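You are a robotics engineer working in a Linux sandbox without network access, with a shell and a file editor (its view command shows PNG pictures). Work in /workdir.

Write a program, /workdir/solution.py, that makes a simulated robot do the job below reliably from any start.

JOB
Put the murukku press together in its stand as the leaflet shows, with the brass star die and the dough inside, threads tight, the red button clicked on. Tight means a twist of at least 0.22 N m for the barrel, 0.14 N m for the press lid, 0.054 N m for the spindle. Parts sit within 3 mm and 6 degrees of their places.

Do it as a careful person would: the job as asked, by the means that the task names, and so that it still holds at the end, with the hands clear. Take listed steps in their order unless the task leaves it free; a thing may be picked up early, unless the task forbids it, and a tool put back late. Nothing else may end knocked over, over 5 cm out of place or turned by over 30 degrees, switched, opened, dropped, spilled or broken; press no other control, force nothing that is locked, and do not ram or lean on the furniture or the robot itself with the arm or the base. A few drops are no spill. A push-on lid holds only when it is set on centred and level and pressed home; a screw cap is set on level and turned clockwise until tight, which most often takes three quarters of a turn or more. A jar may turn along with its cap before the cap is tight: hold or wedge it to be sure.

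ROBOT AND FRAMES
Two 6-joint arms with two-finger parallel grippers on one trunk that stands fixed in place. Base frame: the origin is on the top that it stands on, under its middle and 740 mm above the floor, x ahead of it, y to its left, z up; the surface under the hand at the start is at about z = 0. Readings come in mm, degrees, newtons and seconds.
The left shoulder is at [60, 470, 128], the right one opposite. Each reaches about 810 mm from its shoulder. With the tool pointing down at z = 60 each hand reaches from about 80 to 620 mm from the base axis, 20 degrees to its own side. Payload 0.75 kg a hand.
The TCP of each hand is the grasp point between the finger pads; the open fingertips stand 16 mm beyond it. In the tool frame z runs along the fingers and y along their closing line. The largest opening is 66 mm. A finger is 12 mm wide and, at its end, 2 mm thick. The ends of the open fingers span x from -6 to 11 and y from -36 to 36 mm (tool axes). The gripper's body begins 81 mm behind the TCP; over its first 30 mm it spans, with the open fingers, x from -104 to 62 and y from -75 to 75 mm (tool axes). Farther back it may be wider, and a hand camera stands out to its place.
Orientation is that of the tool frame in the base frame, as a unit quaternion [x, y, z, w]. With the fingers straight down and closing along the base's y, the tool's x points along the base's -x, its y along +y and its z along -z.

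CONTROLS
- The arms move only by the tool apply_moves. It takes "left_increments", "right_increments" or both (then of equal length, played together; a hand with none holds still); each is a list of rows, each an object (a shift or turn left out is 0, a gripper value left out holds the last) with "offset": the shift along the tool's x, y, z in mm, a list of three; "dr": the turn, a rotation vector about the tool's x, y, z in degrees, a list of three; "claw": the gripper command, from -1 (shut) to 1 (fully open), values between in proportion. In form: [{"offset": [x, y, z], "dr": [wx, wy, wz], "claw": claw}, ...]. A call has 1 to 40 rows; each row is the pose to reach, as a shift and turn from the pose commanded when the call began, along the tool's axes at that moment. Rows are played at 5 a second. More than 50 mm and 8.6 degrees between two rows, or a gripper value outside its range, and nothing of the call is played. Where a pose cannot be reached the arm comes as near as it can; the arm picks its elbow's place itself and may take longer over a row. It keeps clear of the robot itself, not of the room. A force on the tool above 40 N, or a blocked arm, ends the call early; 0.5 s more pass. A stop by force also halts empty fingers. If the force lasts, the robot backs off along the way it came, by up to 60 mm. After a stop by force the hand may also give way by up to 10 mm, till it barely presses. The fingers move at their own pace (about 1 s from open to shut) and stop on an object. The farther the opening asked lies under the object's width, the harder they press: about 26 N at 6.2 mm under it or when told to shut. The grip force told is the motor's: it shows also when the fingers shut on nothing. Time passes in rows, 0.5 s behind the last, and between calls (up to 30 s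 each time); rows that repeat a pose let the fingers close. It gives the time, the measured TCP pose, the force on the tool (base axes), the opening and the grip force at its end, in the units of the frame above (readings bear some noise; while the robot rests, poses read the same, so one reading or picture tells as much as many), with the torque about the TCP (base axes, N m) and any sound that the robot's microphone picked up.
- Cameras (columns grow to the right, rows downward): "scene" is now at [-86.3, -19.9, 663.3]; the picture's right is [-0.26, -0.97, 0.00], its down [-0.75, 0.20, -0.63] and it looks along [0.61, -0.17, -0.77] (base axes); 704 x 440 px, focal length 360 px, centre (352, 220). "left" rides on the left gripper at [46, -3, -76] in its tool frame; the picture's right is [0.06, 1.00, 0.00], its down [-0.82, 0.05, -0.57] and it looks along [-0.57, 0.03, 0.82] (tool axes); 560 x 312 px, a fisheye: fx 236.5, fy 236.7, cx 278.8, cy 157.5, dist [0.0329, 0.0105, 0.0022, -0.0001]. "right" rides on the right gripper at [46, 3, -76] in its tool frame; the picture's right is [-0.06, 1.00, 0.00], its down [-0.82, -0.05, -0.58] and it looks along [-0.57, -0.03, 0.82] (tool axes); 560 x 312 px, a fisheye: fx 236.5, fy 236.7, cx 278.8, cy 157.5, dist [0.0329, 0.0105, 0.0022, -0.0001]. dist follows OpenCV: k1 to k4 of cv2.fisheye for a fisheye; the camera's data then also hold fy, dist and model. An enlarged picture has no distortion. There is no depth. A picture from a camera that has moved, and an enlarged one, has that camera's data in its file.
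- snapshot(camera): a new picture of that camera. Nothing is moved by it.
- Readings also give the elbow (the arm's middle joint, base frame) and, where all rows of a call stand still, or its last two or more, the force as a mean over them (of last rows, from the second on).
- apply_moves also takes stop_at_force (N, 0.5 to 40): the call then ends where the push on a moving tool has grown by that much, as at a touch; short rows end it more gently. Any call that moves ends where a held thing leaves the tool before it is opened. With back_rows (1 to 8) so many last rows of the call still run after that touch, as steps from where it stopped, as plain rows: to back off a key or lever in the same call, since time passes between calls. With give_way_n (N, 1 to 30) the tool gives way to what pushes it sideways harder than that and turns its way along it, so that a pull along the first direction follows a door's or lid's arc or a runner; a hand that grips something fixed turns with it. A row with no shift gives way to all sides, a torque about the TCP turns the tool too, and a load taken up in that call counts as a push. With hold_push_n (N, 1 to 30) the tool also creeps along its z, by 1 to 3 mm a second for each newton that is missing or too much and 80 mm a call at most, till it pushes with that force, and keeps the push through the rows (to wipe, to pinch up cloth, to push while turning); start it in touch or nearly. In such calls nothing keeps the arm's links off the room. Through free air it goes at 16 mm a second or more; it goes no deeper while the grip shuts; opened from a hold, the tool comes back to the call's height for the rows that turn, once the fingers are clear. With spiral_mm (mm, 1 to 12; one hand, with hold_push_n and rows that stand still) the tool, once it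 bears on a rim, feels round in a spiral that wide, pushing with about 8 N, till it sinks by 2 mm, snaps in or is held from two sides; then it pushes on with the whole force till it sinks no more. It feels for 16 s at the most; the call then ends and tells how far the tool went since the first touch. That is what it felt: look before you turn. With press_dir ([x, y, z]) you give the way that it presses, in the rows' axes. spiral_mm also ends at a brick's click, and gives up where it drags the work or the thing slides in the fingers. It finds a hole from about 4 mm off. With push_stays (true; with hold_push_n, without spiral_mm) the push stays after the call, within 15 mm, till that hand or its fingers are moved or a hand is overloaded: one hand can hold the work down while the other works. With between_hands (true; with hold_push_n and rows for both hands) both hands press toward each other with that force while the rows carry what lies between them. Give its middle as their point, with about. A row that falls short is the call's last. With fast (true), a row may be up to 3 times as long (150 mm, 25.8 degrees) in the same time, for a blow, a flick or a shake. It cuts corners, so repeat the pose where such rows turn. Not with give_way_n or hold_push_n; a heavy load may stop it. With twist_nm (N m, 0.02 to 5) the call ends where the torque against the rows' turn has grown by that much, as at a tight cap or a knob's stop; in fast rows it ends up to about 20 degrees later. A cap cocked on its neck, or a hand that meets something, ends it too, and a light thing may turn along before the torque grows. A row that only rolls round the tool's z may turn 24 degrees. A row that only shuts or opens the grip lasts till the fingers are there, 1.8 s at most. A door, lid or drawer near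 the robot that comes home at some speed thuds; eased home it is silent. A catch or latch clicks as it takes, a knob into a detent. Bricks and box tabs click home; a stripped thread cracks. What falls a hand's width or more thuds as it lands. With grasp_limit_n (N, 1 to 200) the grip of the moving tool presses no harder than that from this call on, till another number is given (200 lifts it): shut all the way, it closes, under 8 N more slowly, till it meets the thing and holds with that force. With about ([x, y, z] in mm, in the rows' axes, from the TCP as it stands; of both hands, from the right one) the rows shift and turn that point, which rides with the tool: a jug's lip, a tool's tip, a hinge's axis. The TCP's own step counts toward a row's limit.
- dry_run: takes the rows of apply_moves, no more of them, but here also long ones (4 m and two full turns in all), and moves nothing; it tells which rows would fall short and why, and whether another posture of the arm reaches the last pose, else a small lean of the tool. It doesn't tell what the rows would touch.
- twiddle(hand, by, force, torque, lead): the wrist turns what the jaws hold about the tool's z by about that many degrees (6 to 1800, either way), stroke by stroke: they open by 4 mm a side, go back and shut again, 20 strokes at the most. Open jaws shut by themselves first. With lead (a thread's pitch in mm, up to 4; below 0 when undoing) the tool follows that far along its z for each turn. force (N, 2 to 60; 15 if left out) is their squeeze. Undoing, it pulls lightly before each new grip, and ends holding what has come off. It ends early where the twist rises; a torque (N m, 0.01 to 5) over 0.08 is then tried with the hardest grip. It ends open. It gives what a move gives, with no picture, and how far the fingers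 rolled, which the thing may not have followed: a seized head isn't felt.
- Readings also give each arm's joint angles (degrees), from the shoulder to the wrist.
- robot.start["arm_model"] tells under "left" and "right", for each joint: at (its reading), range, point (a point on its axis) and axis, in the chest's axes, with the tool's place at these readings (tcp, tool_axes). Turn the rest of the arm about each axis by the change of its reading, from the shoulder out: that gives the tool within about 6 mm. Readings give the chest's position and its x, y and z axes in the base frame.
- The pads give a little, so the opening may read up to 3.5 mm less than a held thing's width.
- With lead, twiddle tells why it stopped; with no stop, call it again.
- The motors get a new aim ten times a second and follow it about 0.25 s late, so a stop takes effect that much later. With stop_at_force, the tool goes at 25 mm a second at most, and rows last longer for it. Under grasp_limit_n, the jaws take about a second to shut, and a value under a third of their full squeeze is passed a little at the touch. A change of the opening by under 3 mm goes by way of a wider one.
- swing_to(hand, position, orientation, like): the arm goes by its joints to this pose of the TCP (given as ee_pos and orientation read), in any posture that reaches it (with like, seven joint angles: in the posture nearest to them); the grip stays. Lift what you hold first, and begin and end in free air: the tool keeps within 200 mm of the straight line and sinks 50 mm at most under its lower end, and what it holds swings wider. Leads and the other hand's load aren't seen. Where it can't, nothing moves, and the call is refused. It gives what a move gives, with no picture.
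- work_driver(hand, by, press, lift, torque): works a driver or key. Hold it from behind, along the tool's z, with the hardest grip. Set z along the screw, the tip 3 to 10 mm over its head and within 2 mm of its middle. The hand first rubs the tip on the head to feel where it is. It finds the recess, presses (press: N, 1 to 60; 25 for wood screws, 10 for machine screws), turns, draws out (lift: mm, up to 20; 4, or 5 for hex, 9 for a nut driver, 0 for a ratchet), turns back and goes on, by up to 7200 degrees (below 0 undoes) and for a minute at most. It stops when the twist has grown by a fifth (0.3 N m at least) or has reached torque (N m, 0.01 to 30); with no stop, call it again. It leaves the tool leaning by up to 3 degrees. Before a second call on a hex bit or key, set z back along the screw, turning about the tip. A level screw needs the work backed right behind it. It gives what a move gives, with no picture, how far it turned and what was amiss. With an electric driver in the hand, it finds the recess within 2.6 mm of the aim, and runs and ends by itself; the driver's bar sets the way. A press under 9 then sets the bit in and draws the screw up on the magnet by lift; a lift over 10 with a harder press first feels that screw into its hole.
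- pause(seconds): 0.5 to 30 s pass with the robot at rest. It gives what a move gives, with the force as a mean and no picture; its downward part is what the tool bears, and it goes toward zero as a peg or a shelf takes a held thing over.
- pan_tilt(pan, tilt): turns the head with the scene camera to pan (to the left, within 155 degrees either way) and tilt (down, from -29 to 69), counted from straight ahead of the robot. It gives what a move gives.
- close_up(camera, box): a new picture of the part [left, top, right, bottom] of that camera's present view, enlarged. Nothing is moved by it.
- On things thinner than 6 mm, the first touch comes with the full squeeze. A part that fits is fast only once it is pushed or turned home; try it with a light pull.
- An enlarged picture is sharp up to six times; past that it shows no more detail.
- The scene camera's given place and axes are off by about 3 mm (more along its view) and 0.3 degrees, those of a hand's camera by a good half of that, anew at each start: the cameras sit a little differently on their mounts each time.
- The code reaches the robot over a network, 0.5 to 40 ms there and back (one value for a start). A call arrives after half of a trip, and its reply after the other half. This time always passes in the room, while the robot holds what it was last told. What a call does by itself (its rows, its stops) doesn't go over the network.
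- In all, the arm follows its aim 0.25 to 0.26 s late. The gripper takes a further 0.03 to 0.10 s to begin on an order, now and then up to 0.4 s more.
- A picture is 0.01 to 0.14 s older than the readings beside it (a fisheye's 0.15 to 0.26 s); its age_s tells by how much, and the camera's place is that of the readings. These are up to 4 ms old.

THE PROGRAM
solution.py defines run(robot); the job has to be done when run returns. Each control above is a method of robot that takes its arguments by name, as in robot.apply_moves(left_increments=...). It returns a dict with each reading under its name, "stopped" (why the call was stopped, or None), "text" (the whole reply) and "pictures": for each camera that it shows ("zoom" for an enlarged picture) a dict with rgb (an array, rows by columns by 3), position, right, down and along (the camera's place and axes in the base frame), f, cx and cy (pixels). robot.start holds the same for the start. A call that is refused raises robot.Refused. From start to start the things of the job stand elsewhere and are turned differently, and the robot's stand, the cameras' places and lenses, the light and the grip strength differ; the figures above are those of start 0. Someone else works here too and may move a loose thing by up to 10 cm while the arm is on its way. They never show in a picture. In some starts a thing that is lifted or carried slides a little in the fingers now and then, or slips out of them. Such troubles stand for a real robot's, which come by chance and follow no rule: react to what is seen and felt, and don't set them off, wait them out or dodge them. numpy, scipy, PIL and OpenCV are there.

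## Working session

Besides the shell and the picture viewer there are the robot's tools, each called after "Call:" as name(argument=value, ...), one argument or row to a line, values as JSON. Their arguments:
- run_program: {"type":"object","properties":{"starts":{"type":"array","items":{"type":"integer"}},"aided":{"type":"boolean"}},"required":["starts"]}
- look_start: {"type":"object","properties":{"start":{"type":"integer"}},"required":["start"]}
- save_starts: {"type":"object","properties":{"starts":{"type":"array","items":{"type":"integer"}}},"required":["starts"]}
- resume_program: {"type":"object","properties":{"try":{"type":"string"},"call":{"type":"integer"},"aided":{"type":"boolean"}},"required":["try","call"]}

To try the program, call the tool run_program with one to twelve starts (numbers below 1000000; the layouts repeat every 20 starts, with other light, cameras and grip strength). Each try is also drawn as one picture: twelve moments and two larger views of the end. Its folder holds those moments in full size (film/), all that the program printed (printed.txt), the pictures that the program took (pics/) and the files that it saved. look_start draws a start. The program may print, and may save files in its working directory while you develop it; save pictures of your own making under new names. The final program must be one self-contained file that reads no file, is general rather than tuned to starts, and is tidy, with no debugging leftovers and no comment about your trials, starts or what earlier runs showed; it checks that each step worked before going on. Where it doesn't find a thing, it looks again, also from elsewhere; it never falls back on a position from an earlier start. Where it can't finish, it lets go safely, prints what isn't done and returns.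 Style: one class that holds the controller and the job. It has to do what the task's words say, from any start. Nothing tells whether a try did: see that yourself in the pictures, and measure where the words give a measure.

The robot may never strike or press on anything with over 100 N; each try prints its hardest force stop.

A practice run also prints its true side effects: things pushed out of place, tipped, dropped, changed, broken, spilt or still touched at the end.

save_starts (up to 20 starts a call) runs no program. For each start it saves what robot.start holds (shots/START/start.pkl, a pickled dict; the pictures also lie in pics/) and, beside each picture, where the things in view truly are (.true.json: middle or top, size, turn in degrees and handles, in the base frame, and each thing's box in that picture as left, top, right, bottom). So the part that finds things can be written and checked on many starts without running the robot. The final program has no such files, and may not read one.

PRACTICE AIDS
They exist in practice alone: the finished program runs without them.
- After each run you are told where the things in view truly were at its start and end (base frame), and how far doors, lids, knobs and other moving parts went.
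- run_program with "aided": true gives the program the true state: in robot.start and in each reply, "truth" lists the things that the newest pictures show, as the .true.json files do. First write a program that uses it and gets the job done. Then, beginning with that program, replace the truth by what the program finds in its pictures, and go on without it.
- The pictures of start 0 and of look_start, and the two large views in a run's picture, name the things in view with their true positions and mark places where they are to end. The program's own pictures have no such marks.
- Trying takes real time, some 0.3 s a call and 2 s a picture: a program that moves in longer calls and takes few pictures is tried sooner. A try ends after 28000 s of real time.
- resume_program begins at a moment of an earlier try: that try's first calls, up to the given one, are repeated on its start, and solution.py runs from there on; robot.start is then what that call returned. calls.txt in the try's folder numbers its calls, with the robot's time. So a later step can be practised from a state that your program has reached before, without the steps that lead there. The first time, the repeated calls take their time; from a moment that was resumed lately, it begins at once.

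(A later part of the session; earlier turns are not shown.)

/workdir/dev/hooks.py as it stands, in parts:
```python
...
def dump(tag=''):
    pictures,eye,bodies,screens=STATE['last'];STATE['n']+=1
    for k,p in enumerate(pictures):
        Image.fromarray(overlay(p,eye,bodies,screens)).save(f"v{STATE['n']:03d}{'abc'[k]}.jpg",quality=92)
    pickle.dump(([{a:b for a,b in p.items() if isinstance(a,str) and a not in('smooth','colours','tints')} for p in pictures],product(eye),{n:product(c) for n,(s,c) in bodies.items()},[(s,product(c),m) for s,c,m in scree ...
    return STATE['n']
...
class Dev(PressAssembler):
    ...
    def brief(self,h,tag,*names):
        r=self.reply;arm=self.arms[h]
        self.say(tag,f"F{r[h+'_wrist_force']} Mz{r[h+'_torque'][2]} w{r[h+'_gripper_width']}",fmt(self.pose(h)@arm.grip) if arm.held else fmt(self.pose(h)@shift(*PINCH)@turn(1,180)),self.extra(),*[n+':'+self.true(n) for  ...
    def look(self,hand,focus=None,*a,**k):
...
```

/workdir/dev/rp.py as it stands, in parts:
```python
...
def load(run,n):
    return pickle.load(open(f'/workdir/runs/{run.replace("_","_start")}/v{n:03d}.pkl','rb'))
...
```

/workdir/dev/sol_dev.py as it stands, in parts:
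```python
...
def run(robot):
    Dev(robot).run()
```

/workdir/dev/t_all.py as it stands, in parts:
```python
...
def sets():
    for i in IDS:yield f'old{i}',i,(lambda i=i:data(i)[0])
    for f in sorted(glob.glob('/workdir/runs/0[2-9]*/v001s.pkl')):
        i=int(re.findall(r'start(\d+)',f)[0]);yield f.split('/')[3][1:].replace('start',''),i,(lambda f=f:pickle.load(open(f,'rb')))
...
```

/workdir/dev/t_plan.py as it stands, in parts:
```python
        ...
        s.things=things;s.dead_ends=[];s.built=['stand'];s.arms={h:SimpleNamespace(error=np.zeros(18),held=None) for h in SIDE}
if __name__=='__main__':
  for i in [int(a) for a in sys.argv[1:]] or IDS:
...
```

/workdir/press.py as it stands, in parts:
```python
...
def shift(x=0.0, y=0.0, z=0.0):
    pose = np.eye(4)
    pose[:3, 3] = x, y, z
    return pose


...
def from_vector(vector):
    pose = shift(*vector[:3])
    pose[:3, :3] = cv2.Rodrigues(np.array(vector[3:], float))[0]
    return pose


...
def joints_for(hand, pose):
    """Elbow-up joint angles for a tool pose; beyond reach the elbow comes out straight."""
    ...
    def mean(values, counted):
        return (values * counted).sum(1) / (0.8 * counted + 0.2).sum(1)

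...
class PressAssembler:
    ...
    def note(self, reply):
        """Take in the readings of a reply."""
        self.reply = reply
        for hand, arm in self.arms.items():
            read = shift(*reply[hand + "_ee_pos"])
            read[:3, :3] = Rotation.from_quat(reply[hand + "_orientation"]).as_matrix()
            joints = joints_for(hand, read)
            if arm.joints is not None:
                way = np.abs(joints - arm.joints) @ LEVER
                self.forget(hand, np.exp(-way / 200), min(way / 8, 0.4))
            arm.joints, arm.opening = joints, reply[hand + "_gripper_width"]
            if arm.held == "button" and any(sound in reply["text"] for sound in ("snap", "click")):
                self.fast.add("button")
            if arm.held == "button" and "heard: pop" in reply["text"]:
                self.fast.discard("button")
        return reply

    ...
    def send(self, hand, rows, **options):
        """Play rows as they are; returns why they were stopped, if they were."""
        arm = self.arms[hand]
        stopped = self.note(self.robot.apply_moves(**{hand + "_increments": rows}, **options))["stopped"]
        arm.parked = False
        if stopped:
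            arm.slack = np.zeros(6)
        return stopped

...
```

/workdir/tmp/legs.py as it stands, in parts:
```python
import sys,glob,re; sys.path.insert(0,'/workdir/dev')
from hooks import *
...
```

```bash
cd /workdir && grep -E "stroke" runs/025_start42/log.txt | sed -n 5,10p | cut -c1-190; grep -E "stroke" runs/025_start54/log.txt | sed -n 3,8p | cut -c1-190;  grep -E "stroke" runs/025_start53/log.txt | sed -n 3,8p | cut -c1-190; cat > dev/motion.py <<'E'
"""exact command track against the readings"""
import sys,glob; sys.path.insert(0,'/workdir/dev')
from hooks import *
def rd(r,h):
    P=shift(*r[h+'_ee_pos']);P[:3,:3]=Rotation.from_quat(r[h+'_orientation']).as_matrix();return P
def track(d,h):
    M=pickle.load(open(d+'/motion.pkl','rb'));out=[];C=None;seg=0
    for n,k,kw,r,short,play in M:
        R=rd(r,h);rows=kw.get(h+'_increments')
        if C is None:C=R;rows=None
        path=[]
        if rows:
            path=[C@from_vector(np.r_[w.get('offset',[0,0,0]),np.radians(w.get('dr',[0,0,0]))]) for w in rows];C0=C;C=path[-1]
            if r['stopped']:C=R;seg+=1
        if rows or k=='pause':
            out.append(SimpleNamespace(n=n,kind=k if rows or k=='pause' else 'other',C=C,path=[C0]+path if rows else [],R=R,q=joints_for(h,R),seg=seg,short=short,play=play if rows else None,stopped=r['stopped'],F=r[h+'_wrist_force'],t=r['time'],w=r[h+'_gripper_width']))
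    return out
if __name__=='__main__':
    np.set_printoptions(precision=2,suppress=True,linewidth=200,formatter={'float':lambda v:f'{v:6.2f}'})
    h=sys.argv[2];T=track('/workdir/runs/'+sys.argv[1].replace('_','_start'),h);q=T[0].q
    for e in T:
        if int(sys.argv[3])<=e.n<=int(sys.argv[4]):
            s=f'{e.n} {e.kind[0]}{len(e.path)-1 if e.path else "":<3} seg{e.seg} lag {joints_for(h,e.C)-e.q} dq {(e.q-q)[[0,1,2,4]]}'
            if e.play:s+=f' slack0 {e.play["slack"][[0,1,2,4]]} err {(e.q-e.play["steps"][-1])[[0,1,2,4]]}'+' T'*e.play['touch']
            print(s,'short'*e.short,(e.stopped or '')[:20])
        q=e.q
E
python3 dev/motion.py 025_80 left 1 130
```

```text
c438 t659 v86   stroke 289 0.00/1 F[3.9, -3.5, 1.0] Mz0.12 w56.3 [402.8 73.1 137.2] tilt 0.2,0.0 yaw 172  lid:T[395.0, 82.0] z[135.0, 164.0] y139 t1
c450 t686 v88   stroke 579 0.00/1 F[0.5, -2.3, -0.4] Mz0.14 w55.2 [403.7 73.2 135.3] tilt 0.5,0.1 yaw 172  lid:T[394.0, 82.0] z[134.0, 163.0] y-147 t1
c463 t710 v90   stroke 867 0.00/1 F[1.7, -2.5, -0.4] Mz0.12 w55.7 [404.2 72.4 132.3] tilt 0.2,0.2 yaw 172  lid:T[394.0, 81.0] z[132.0, 161.0] y-76 t0
c489 t749 v91   stroke 1086 0.32/21 F[7.0, -6.1, 2.8] Mz0.25 w54.9 [403.7 77.5 133.3] tilt 0.2,-0.0 yaw -118  lid:T[395.0, 80.0] z[131.0, 159.0] y74 t0
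c512 t778 v93   stroke 1098 0.34/15 F[5.6, -6.5, 7.2] Mz0.33 w54.6 [400.5 67.4 128.9] tilt -0.1,0.1 yaw 89  lid:T[395.0, 80.0] z[131.0, 159.0] y74 t0
c608 t952 v112   stroke 289 0.00/1 F[-4.3, 4.9, -4.7] Mz0.1 w15.7 [402.8 74.9 198.2] tilt 0.5,-0.4 yaw 172  spindle:T[395.0, 83.0] z[156.0, 251.0] y-42 t1
c239 t354 v45   stroke 857 0.00/1 F[-7.1, -11.3, -3.3] Mz0.17 w47.0 [393.7 -14.2 113.4] tilt 0.3,0.8 yaw -80  barrel:T[395.0, -19.0] z[48.0, 144.0] y89 t1
c274 t405 v48   stroke 1107 0.40/21 F[-5.4, -7.9, -5.5] Mz0.36 w47.0 [389.2 -14.6 115.9] tilt -0.2,-0.5 yaw -47  barrel:T[395.0, -21.0] z[46.0, 142.0] y-149 t1
c298 t435 v51   stroke 1110 0.45/5 F[-6.1, -10.9, -0.1] Mz0.44 w46.8 [397.6 -17.8 112.5] tilt 0.1,0.1 yaw -159  barrel:T[395.0, -20.0] z[46.0, 141.0] y-149 t0
c449 t661 v82   stroke 284 0.00/1 F[-5.5, -7.0, 0.8] Mz0.16 w56.5 [394.4 -16.8 140.7] tilt 0.0,-0.2 yaw -81  lid:T[395.0, -20.0] z[135.0, 164.0] y97 t0
c467 t697 v85   stroke 567 0.00/1 F[-8.6, -10.8, -4.0] Mz0.15 w54.6 [393.8 -18.2 135.3] tilt -0.0,-0.1 yaw -80  lid:T[395.0, -21.0] z[134.0, 163.0] y174 t1
c480 t727 v87   stroke 851 0.00/1 F[5.6, 7.7, 1.2] Mz0.13 w56.7 [393.8 -17.3 134.8] tilt 0.5,-0.1 yaw -80  lid:T[394.0, -20.0] z[132.0, 161.0] y-109 t0
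c204 t302 v39   stroke 875 0.00/1 F[2.4, -5.1, -1.3] Mz0.11 w47.2 [346.6 27.8 119.9] tilt -0.3,0.5 yaw 160  barrel:T[345.0, 30.0] z[49.0, 144.0] y87 t0
c235 t346 v43   stroke 1091 0.58/10 F[-1.1, -1.1, -0.2] Mz0.58 w47.3 [344.6 31.0 114.3] tilt -0.2,0.2 yaw -123  barrel:T[345.0, 31.0] z[46.0, 141.0] y-131 t0
c403 t624 v77   stroke 293 0.00/1 F[-0.1, -0.2, 2.7] Mz0.16 w56.1 [347.2 27.5 134.6] tilt 0.1,0.0 yaw 160  lid:T[345.0, 31.0] z[135.0, 164.0] y-169 t0
c409 t641 v78   stroke 582 0.00/1 F[-2.6, 3.7, -0.2] Mz0.12 w54.8 [346.0 27.4 132.0] tilt 0.4,-0.0 yaw 160  lid:T[345.0, 30.0] z[134.0, 162.0] y-97 t0
c415 t659 v79   stroke 871 0.00/1 F[-6.3, 9.0, 0.3] Mz0.11 w55.8 [347.2 27.2 131.3] tilt 0.3,-0.0 yaw 160  lid:T[345.0, 30.0] z[132.0, 160.0] y-27 t0
c446 t702 v82   stroke 1092 0.36/16 F[-0.1, 0.3, -1.5] Mz0.37 w54.7 [348.4 34.0 130.3] tilt 0.2,0.1 yaw -128  lid:T[345.0, 30.0] z[131.0, 159.0] y125 t0
2 a24  seg0 lag [  1.47   0.44  -0.35  -1.25   0.13   1.46] dq [  0.00   0.00   0.00   0.00] slack0 [  0.20  -0.36  -0.02  -0.02] err [ -1.69  -0.71   0.78  -0.17]  
14 p    seg0 lag [  1.76   0.54  -0.69  -1.40   0.24   1.65] dq [ -0.28  -0.10   0.34  -0.11]  
15 p    seg0 lag [  1.76   0.54  -0.69  -1.40   0.24   1.65] dq [  0.00   0.00   0.00   0.00]  
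17 p    seg0 lag [  1.76   0.54  -0.69  -1.40   0.24   1.65] dq [  0.00   0.00   0.00   0.00]  
19 a33  seg0 lag [  0.22   1.00  -1.15   0.73   0.29  -0.80] dq [ 64.88  52.86 -30.41 -17.18] slack0 [  0.26   0.01  -0.35   0.05] err [  0.04   0.69   0.69  -0.19]  
20 p    seg0 lag [  0.22   0.97  -1.07   0.73   0.25  -0.80] dq [  0.00   0.03  -0.08   0.04]  
23 a2   seg0 lag [ -0.20   0.79   0.27   0.80  -0.29  -0.31] dq [ -0.39   1.87   1.34  -4.41] slack0 [  0.22   0.01  -0.35   0.07] err [ -0.02   0.88  -0.66   0.37]  
24 p    seg0 lag [ -0.13   0.82   0.18   0.66  -0.20  -0.24] dq [ -0.07  -0.02   0.09  -0.09]  
26 a3   seg0 lag [  0.47   0.94   0.12   0.77  -0.29   0.01] dq [  0.33   2.39   1.19  -3.32] slack0 [ -0.24  -0.18   0.60  -0.31] err [ -0.09   0.74  -0.19   0.29]  
27 p    seg0 lag [  0.48   0.87   0.17   0.74  -0.39   0.02] dq [ -0.01   0.07  -0.05   0.10]  
29 a1   seg0 lag [  0.53  -0.59   0.13   0.78  -0.35   0.33] dq [ -0.00   0.05   0.03  -0.19] slack0 [  0.31  -0.04   0.45  -0.27] err [ -0.10   0.80  -0.04   0.09]  
30 p    seg0 lag [  0.52  -0.57   0.12   0.78  -0.36   0.32] dq [  0.01  -0.02   0.01   0.01]  
32 a1   seg0 lag [  0.51  -0.55   0.10   0.70  -0.34   0.21] dq [  0.03  -0.51   0.02  -0.04] slack0 [  0.31  -0.95   0.37  -0.17] err [ -0.05   0.23   0.03   0.03]  
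33 p    seg0 lag [  0.53  -0.47  -0.03   0.59  -0.16   0.30] dq [ -0.02  -0.08   0.13  -0.18]  
35 a1   seg0 lag [  0.44  -0.46  -0.53   0.66  -0.20  -0.29] dq [  0.13  -0.04  -0.33   0.41] slack0 [  0.29  -0.81   0.34  -0.13] err [  0.06   0.10  -0.18   0.29]  
36 p    seg0 lag [  0.38  -0.44  -0.51   0.72  -0.01  -0.37] dq [  0.05  -0.01  -0.02  -0.19]  
37 p    seg0 lag [  0.42  -0.44  -0.47   0.59  -0.04  -0.27] dq [ -0.04  -0.01  -0.04   0.03]  
39 a1   seg0 lag [  0.32  -0.38  -0.43   0.74  -0.15  -0.45] dq [  0.10  -0.06  -0.04   0.11]  
40 a3   seg0 lag [  0.32  -0.56  -1.33   0.49   0.45   0.28] dq [ -0.04  -2.32  -2.26   5.17] slack0 [  0.20  -0.75  -0.17  -0.15] err [ -0.04   0.23   0.74  -0.35]  
41 a12  seg0 lag [ -0.10   0.61  -0.43   0.28  -0.09   0.44] dq [ -8.47  13.18 -26.72  12.06] slack0 [  0.23  -0.70  -0.35   0.12] err [ -0.07   0.41  -0.46   0.47]  
42 p    seg0 lag [ -0.10   0.59  -0.44   0.29  -0.06   0.35] dq [ -0.01   0.02   0.01  -0.03]  
45 a3   seg0 lag [ -0.06   0.62   0.13   0.26  -0.29   0.17] dq [ -0.00   0.55   2.49  -2.85] slack0 [ -0.19   0.29   0.35  -0.12] err [ -0.02   0.38  -0.58   0.23]  
46 a1   seg0 lag [  0.41  -0.71   0.15   0.45  -0.30  -0.14] dq [ -0.02  -0.06   0.33  -0.19] slack0 [ -0.17   0.32   0.60  -0.24] err [ -0.05   0.30  -0.25   0.11]  
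47 a1   seg0 lag [  0.35  -0.79  -0.04   0.77  -0.00  -0.44] dq [  0.09  -0.07   0.32  -0.36] slack0 [  0.28  -0.85   0.48  -0.17] err [  0.04   0.23   0.07  -0.24]  
48 a1   seg0 lag [ -0.18  -0.93  -0.65   0.46  -0.17  -0.13] dq [  0.00   0.03  -0.08   0.39] slack0 [  0.22  -0.81   0.28   0.12] err [  0.04   0.25  -0.01   0.16]  
49 a1   seg0 lag [ -0.19  -0.98  -0.61   0.43   0.00   0.14] dq [ -0.01  -0.08  -0.04  -0.42] slack0 [ -0.28  -0.83  -0.34  -0.04] err [  0.03   0.18  -0.05  -0.25]  
50 a1   seg0 lag [ -0.17  -0.85  -0.31   0.47   0.17   0.42] dq [ -0.02  -0.21   0.40   0.07] slack0 [ -0.27  -0.79  -0.30   0.12] err [  0.00  -0.04   0.35  -0.17]  
51 p    seg0 lag [ -0.17  -0.80  -0.39   0.47   0.19   0.43] dq [ -0.00  -0.06   0.08  -0.02]  
53 a3   seg0 lag [ -0.13   0.99  -0.28   0.49   0.08   0.14] dq [ -0.07   0.35   0.36  -0.74] slack0 [ -0.26  -0.66  -0.00   0.21] err [ -0.02  -0.42   0.21  -0.20] T  
54 a3   seg0 lag [ -0.05   0.91   0.23   0.37   0.14   0.25] dq [ -0.08   0.11  -0.11  -0.04] slack0 [ -0.24   1.12   0.14   0.08] err [ -0.08  -0.33  -0.30  -0.06] T  
55 p    seg0 lag [ -0.04   0.85   0.16   0.37   0.27   0.27] dq [ -0.01   0.06   0.07  -0.13]  
56 p    seg0 lag [  0.00   0.87   0.07   0.25   0.38   0.34] dq [ -0.04  -0.02   0.09  -0.10]  
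58 a3   seg0 lag [ -0.00   0.78  -0.01   0.26   0.43   0.18] dq [  0.00   0.01   0.03  -0.05] slack0 [ -0.16   1.03   0.65   0.14] err [  0.00   0.01   0.03  -0.05] T  
59 a1   seg0 lag [ -0.02   0.80  -0.16   0.39   0.26   0.18] dq [  0.02  -0.02   0.15   0.16]  
60 a4   seg0 lag [ -0.22  -0.97  -0.27   0.48  -0.27   0.03] dq [ -0.07  -3.46  -2.99   6.25] slack0 [ -0.17   0.94   0.57   0.18] err [  0.04   0.10  -0.70   0.40]  
61 p    seg0 lag [ -0.21  -0.94  -0.22   0.48  -0.35   0.04] dq [ -0.01  -0.03  -0.04   0.07]  
62 p    seg0 lag [ -0.23  -0.99  -0.08   0.48  -0.44   0.02] dq [  0.02   0.05  -0.15   0.09]  
65 a22  seg0 lag [ -0.01   1.20   0.17  -0.48  -0.29   0.75] dq [-21.87 -25.51  45.16 -19.52] slack0 [ -0.26  -0.70   0.35  -0.12] err [ -0.12  -0.69   0.32  -0.56]  
66 p    seg0 lag [  0.03   1.12   0.16  -0.55  -0.28   0.81] dq [ -0.04   0.09   0.02  -0.01]  
67 p    seg0 lag [  0.03   1.12   0.10  -0.55  -0.23   0.81] dq [ -0.01  -0.01   0.05  -0.05]  
70 a4   seg0 lag [ -0.03   1.03   0.27  -0.82  -0.16   1.04] dq [ -0.42   4.93   1.06  -5.17] slack0 [ -0.14   0.70   0.03   0.12] err [ -0.09   0.12   0.09  -0.27]  
71 p    seg0 lag [ -0.02   1.04   0.22  -0.81  -0.12   0.94] dq [ -0.02  -0.01   0.06  -0.04]  
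73 a3   seg0 lag [ -0.07   0.78   0.29  -0.67  -0.32   0.73] dq [ -0.26   2.51   0.65  -2.83] slack0 [ -0.17   0.58   0.26   0.14] err [ -0.06   0.40  -0.00  -0.04]  
74 p    seg0 lag [ -0.06   0.76   0.27  -0.67  -0.28   0.74] dq [ -0.01   0.01   0.02  -0.04]  
76 a1   seg0 lag [  0.50  -0.29  -0.69  -0.27   0.18   0.24] dq [  0.03  -0.34   0.02   0.32] slack0 [ -0.20   0.30   0.35  -0.08] err [ -0.08   0.05   0.27  -0.27]  
77 p    seg0 lag [  0.51  -0.28  -0.62  -0.52   0.21   0.29] dq [ -0.01  -0.02  -0.07  -0.04]  
78 p    seg0 lag [  0.53  -0.20  -0.68  -0.57   0.36   0.33] dq [ -0.02  -0.08   0.06  -0.15]  
80 a1   seg0 lag [  0.53  -0.15  -0.60  -0.58   0.23   0.34] dq [  0.01  -0.05  -0.08   0.13]  
81 a3   seg0 lag [  0.58  -0.21  -0.91  -0.30   0.38  -0.03] dq [  0.00  -3.33  -2.15   5.69] slack0 [  0.30  -0.72  -0.49   0.25] err [  0.00   0.08   0.46  -0.30]  
82 a21  seg0 lag [  0.19   0.91  -1.07   0.58   0.37  -0.66] dq [ 23.34  24.31 -44.63  19.45] slack0 [  0.26  -0.70  -0.35   0.12] err [  0.27   0.50  -0.09   0.15]  
83 p    seg0 lag [  0.19   0.86  -0.96   0.58   0.32  -0.66] dq [  0.00   0.05  -0.11   0.06]  
86 a3   seg0 lag [ -0.34   0.70   0.44   0.51  -0.29  -0.39] dq [  0.05   0.71   2.42  -3.70] slack0 [ -0.01   0.20  -0.26  -0.03] err [  0.30   0.64  -0.76   0.51]  
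87 a1   seg0 lag [ -0.43  -0.48   0.39   0.31  -0.12  -0.07] dq [ -0.06  -0.19   0.53  -0.44] slack0 [ -0.41   0.06   0.60  -0.37] err [  0.23   0.42  -0.20   0.07]  
88 a1   seg0 lag [ -0.54  -0.57   0.28   0.35   0.05   0.15] dq [ -0.01  -0.11   0.20  -0.20] slack0 [ -0.38  -0.91   0.45  -0.16] err [  0.22   0.30   0.01  -0.13]  
89 a1   seg0 lag [ -0.24  -0.74   0.33   0.25   0.05   0.30] dq [ -0.41   0.02  -0.06   0.24] slack0 [ -0.37  -0.85   0.34   0.01] err [ -0.19   0.33  -0.05   0.12]  
90 a1   seg0 lag [  0.30  -0.64  -0.14   0.16   0.20   0.22] dq [ -0.01  -0.26   0.50  -0.39] slack0 [ -0.07  -0.86   0.37   0.00] err [ -0.21   0.06   0.45  -0.28]  
91 a1   seg0 lag [  0.36  -0.72  -0.73   0.31   0.28   0.04] dq [  0.04   0.05  -0.12   0.18] slack0 [  0.36  -0.73  -0.10   0.14] err [ -0.17   0.11   0.34  -0.10]  
92 p    seg0 lag [  0.35  -0.63  -0.86   0.37   0.42   0.02] dq [  0.00  -0.09   0.13  -0.14]  
94 a1   seg0 lag [  0.39   1.16  -1.62   0.40   0.85  -0.29] dq [  0.03  -0.03  -0.19   0.63] slack0 [  0.34  -0.75  -0.52   0.17] err [ -0.12  -0.34   0.92  -0.47]  
95 a1   seg0 lag [  0.41   0.75  -1.01   0.14   0.38  -0.30] dq [  0.04   0.58  -1.29   0.71] slack0 [  0.32   0.87  -0.60   0.36] err [ -0.08   0.24  -0.37   0.24]  
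96 p    seg0 lag [  0.41   0.74  -0.96   0.13   0.34  -0.20] dq [  0.00   0.02  -0.05   0.04]  
98 a1   seg0 lag [  0.38   0.76  -1.03   0.19   0.49  -0.24] dq [  0.02  -0.02   0.07  -0.15]  
99 a4   seg0 lag [  0.35  -0.51  -1.19   0.46   0.38  -0.31] dq [  0.00  -3.21  -2.87   6.33] slack0 [  0.30   0.46   0.02  -0.12] err [ -0.01   0.19  -0.30   0.37]  
100 p    seg0 lag [  0.32  -0.43  -1.19   0.51   0.40  -0.35] dq [  0.03  -0.08  -0.00  -0.02]  
101 p    seg0 lag [  0.32  -0.48  -1.01   0.51   0.27  -0.35] dq [  0.00   0.04  -0.17   0.13]  
102 p    seg0 lag [  0.30  -0.37  -1.07   0.56   0.32  -0.22] dq [  0.02  -0.10   0.05  -0.05]  
103 p    seg0 lag [  0.28  -0.40  -0.94   0.56   0.22  -0.24] dq [  0.01   0.03  -0.13   0.10]  
106 a19  seg0 lag [ -0.07   0.15  -0.01   0.03   0.19  -0.02] dq [-12.47 -36.30  44.18  -9.41] slack0 [  0.26  -0.70  -0.05  -0.12] err [ -0.16  -0.67   0.05  -0.31]  
107 p    seg0 lag [ -0.06   0.17  -0.09   0.02   0.24  -0.00] dq [ -0.02  -0.03   0.07  -0.04]  
110 a3   seg0 lag [  0.73   1.24  -0.21  -0.22   0.20   0.62] dq [ -0.00   2.81   2.85  -5.14] slack0 [ -0.10  -0.03   0.30   0.12] err [ -0.41  -0.35   0.17  -0.19]  
111 p    seg0 lag [  0.77   1.02  -0.12  -0.07   0.04   0.56] dq [ -0.04   0.23  -0.09   0.16]  
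112 p    seg0 lag [  0.74   1.01  -0.15  -0.07   0.08   0.54] dq [  0.02   0.01   0.03  -0.04]  
114 a5   seg0 lag [  0.35   1.14  -0.21   0.37   0.24  -0.01] dq [  0.51   2.95   2.71  -6.07] slack0 [  0.47   0.88   0.18   0.07] err [  0.20  -0.32   0.22  -0.33]  
115 p    seg0 lag [  0.34   1.16  -0.29   0.37   0.31  -0.02] dq [  0.01  -0.01   0.08  -0.07]  
117 a1   seg0 lag [  0.32   0.96  -0.22   0.29   0.22  -0.10] dq [  0.02   0.20  -0.07   0.08]  
118 a3   seg0 lag [  0.28  -0.14  -1.29   0.12   0.07   0.11] dq [  0.02  -2.65  -3.55   6.63] slack0 [  0.06   0.70   0.13   0.12] err [  0.02  -0.29   0.59   0.13]  
119 a22  seg0 lag [  0.19   0.40  -0.88   0.58  -0.04   0.05] dq [ 12.35  34.64 -58.87  23.60] slack0 [  0.03  -0.41  -0.35  -0.01] err [  0.25   1.13  -1.88   1.14]  
120 p    seg0 lag [  0.19   0.37  -0.81   0.58  -0.08   0.04] dq [  0.01   0.03  -0.07   0.04]  
123 a3   seg0 lag [ -0.37   0.12   0.49   0.64  -0.57  -0.13] dq [ -0.47  -0.08   2.85  -2.45] slack0 [  0.01  -0.43   0.35  -0.12] err [  0.31  -0.02  -1.27   0.47]  
124 a1   seg0 lag [ -0.40   0.18  -0.58   0.45   0.30  -0.26] dq [ -0.09  -0.06   2.08  -1.10] slack0 [ -0.42  -0.68   0.60  -0.35] err [  0.20  -0.06   0.80  -0.63]  
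125 a1   seg0 lag [ -0.41   1.07  -0.50   0.08   0.04  -0.12] dq [ -0.07   0.49  -0.84   0.71] slack0 [ -0.36  -0.62  -0.40   0.32] err [  0.11   0.44  -0.04   0.08]  
126 a1   seg0 lag [ -0.45  -0.34   0.19  -0.07  -0.20   0.14] dq [ -0.02  -0.00   0.02  -0.02] slack0 [ -0.32   0.26  -0.31   0.04] err [  0.09   0.44  -0.02   0.06]  
127 a1   seg0 lag [ -0.35  -0.70   0.27   0.20  -0.35   0.07] dq [ -0.14   0.14  -0.05   0.12] slack0 [ -0.30  -0.92   0.36  -0.15] err [ -0.05   0.58  -0.07   0.18]  
128 a1   seg0 lag [  0.17  -0.89   0.07   0.46  -0.35   0.01] dq [ -0.00  -0.14   0.24  -0.09] slack0 [ -0.21  -0.95   0.39  -0.21] err [ -0.06   0.44   0.16   0.09]  
129 p    seg0 lag [  0.14  -0.89   0.13   0.51  -0.57  -0.02] dq [  0.03  -0.00  -0.06   0.22]  
130 p    seg0 lag [  0.14  -0.85   0.08   0.51  -0.56  -0.02] dq [  0.00  -0.04   0.05  -0.01]  
```

```bash
cd /workdir && cat > dev/motion2.py <<'E'
from motion import *
from scipy.optimize import least_squares
np.set_printoptions(precision=2,suppress=True,linewidth=200,formatter={'float':lambda v:f'{v:6.2f}'})
def moves(d,h):
    """moves with the settled reading after them"""
    T=track(d,h);out=[]
    for i,e in enumerate(T):
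        if not e.play or i==0 or e.stopped:continue
        j=i
        while j+1<len(T) and T[j+1].kind=='pause':j+=1
        st=np.vstack([T[i-1].q,e.play['steps']]);dq=np.diff(st,axis=0);last=st[0];dr=np.zeros(6);run=np.zeros(6)
        for s in st[1:]:
            mv=np.abs(s-last)*LEVER>.2;sg=np.sign(s-last);run=np.where(mv,np.where(sg==dr,run,0)+np.abs(s-last),run);dr=np.where(mv,sg,dr);last=np.where(mv,s,last)
        out.append(SimpleNamespace(n=e.n,C=e.C,C0=e.path[0],q0=T[i-1].q,q=e.q,qs=T[j].q,paused=j>i,dir=dr,run=run,goal=st[-1],seg=e.seg,touch=e.play['touch'],held=e.play['held'],short=e.short,rows=len(st)-1,slack=e.play['slack'],last=dq[-1]))
    return out
def fitD(h,ms):
    good=[m for m in ms if not m.touch and not m.short and m.q[2]>24]
    if len(good)<4:return None
    c=shift(350,0,150)
    def D(x):return c@from_vector(x[:6]*[1,1,1,.003,.003,.003])@inv(c)
    def res(x):return np.r_[np.concatenate([(joints_for(h,D(x)@m.C)-m.qs-STICTION*m.dir)*(m.run>1) for m in good]),x*.01]
    return D(least_squares(res,np.zeros(6),loss='soft_l1',f_scale=.3).x)
if __name__=='__main__':
    A=[]
    for d in sorted(glob.glob('/workdir/runs/025*')):
        for h in SIDE:
            ms=moves(d,h)
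            for seg in {m.seg for m in ms}:
                mm=[m for m in ms if m.seg==seg];D=fitD(h,mm)
                if D is None:continue
                for m in mm:m.C,m.C0,m.hand,m.run_=D@m.C,D@m.C0,h,d[-7:];m.L=joints_for(h,m.C)-m.q;m.Ls=joints_for(h,m.C)-m.qs;A.append(m)
    pickle.dump(A,open('/workdir/tmp/moves.pkl','wb'))
    G=[m for m in A if not m.touch and not m.short and m.paused];print(len(A),len(G))
    for j in range(6):
        for lo,hi in((.02,.2),(.2,.5),(.5,1),(1,3),(3,10),(10,300)):
            s=f'j{j+1} run {lo}-{hi}'
            for sg in(1,-1):
                v=np.array([m.Ls[j] for m in G if m.dir[j]==sg and lo<m.run[j]<=hi]);s+=f'   {sg:+d}: n{len(v):4d} {v.mean():6.2f} sd {v.std():.2f}' if len(v) else ' '*30
            print(s)
E
python3 dev/motion2.py
```

```text
2898 1282
j1 run 0.02-0.2   +1: n 229  -0.39 sd 3.40   -1: n 314  -0.64 sd 2.49
j1 run 0.2-0.5   +1: n  77   0.12 sd 1.13   -1: n  96  -0.40 sd 0.28
j1 run 0.5-1   +1: n  39  -0.39 sd 3.13   -1: n  26  -0.43 sd 0.24
j1 run 1-3   +1: n  33   0.23 sd 0.20   -1: n  29  -0.32 sd 0.21
j1 run 3-10   +1: n  16   0.15 sd 0.19   -1: n  23  -0.85 sd 2.28
j1 run 10-300   +1: n 156   0.06 sd 0.24   -1: n 121   0.17 sd 0.55
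j2 run 0.02-0.2   +1: n  88   0.11 sd 1.54   -1: n 135  -1.03 sd 0.67
j2 run 0.2-0.5   +1: n  58   0.11 sd 0.58   -1: n 141  -1.02 sd 0.57
j2 run 0.5-1   +1: n  26   0.21 sd 0.86   -1: n  84  -1.11 sd 0.98
j2 run 1-3   +1: n 106   0.42 sd 0.47   -1: n  70  -1.09 sd 1.13
j2 run 3-10   +1: n 188   0.58 sd 0.62   -1: n  77  -0.83 sd 1.28
j2 run 10-300   +1: n 180   0.36 sd 0.87   -1: n 102   0.55 sd 7.77
j3 run 0.02-0.2   +1: n 100   0.11 sd 0.44   -1: n 112  -0.34 sd 0.66
j3 run 0.2-0.5   +1: n 104   0.23 sd 0.61   -1: n 106  -0.10 sd 3.44
j3 run 0.5-1   +1: n  88   0.71 sd 2.38   -1: n  54  -0.37 sd 0.73
j3 run 1-3   +1: n 129   0.25 sd 0.62   -1: n  89  -0.42 sd 1.09
j3 run 3-10   +1: n  97   0.11 sd 1.44   -1: n  73  -0.54 sd 2.75
j3 run 10-300   +1: n 148  -0.34 sd 3.94   -1: n 136  -0.65 sd 1.07
j4 run 0.02-0.2   +1: n 145   0.11 sd 1.20   -1: n 157   0.18 sd 1.85
j4 run 0.2-0.5   +1: n 141   0.45 sd 3.84   -1: n 111  -0.03 sd 0.42
j4 run 0.5-1   +1: n  78   0.29 sd 0.91   -1: n  58  -0.14 sd 0.53
j4 run 1-3   +1: n  82   0.23 sd 0.47   -1: n  83  -0.12 sd 0.85
j4 run 3-10   +1: n  52   0.06 sd 0.50   -1: n  54  -0.08 sd 0.41
j4 run 10-300   +1: n  35  -0.18 sd 1.35   -1: n  39   0.15 sd 0.52
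j5 run 0.02-0.2   +1: n  78   0.10 sd 2.54   -1: n  76  -0.28 sd 0.89
j5 run 0.2-0.5   +1: n  98  -0.08 sd 0.74   -1: n 120   0.03 sd 2.79
j5 run 0.5-1   +1: n  45  -0.43 sd 1.44   -1: n  56  -0.44 sd 0.69
j5 run 1-3   +1: n  39   0.22 sd 3.28   -1: n  67  -0.27 sd 1.00
j5 run 3-10   +1: n 120   0.17 sd 2.52   -1: n 253  -0.24 sd 1.65
j5 run 10-300   +1: n  98  -0.12 sd 0.57   -1: n 158  -0.52 sd 2.80
j6 run 0.02-0.2                                                            
j6 run 0.2-0.5   +1: n  79   4.88 sd 22.73   -1: n 102  -0.65 sd 4.09
j6 run 0.5-1   +1: n  44   0.38 sd 0.41   -1: n  54  -0.89 sd 5.47
j6 run 1-3   +1: n  51   0.40 sd 0.40   -1: n  65  -0.82 sd 6.20
j6 run 3-10   +1: n  60   0.35 sd 0.42   -1: n  48   0.03 sd 0.58
j6 run 10-300   +1: n  82   1.88 sd 13.75   -1: n  81   0.85 sd 13.81
```

```bash
cd /workdir; ls; wc -l press.py; ls runs | tail -15
```

```text
__pycache__
dev
pics
press.py
runs
shots
solution.py
start0
tmp
1697 press.py
024_start39
024_start40
024_start45
024_start51
025_start38
025_start42
025_start44
025_start46
025_start48
025_start49
025_start52
025_start53
025_start54
025_start60
025_start80
```

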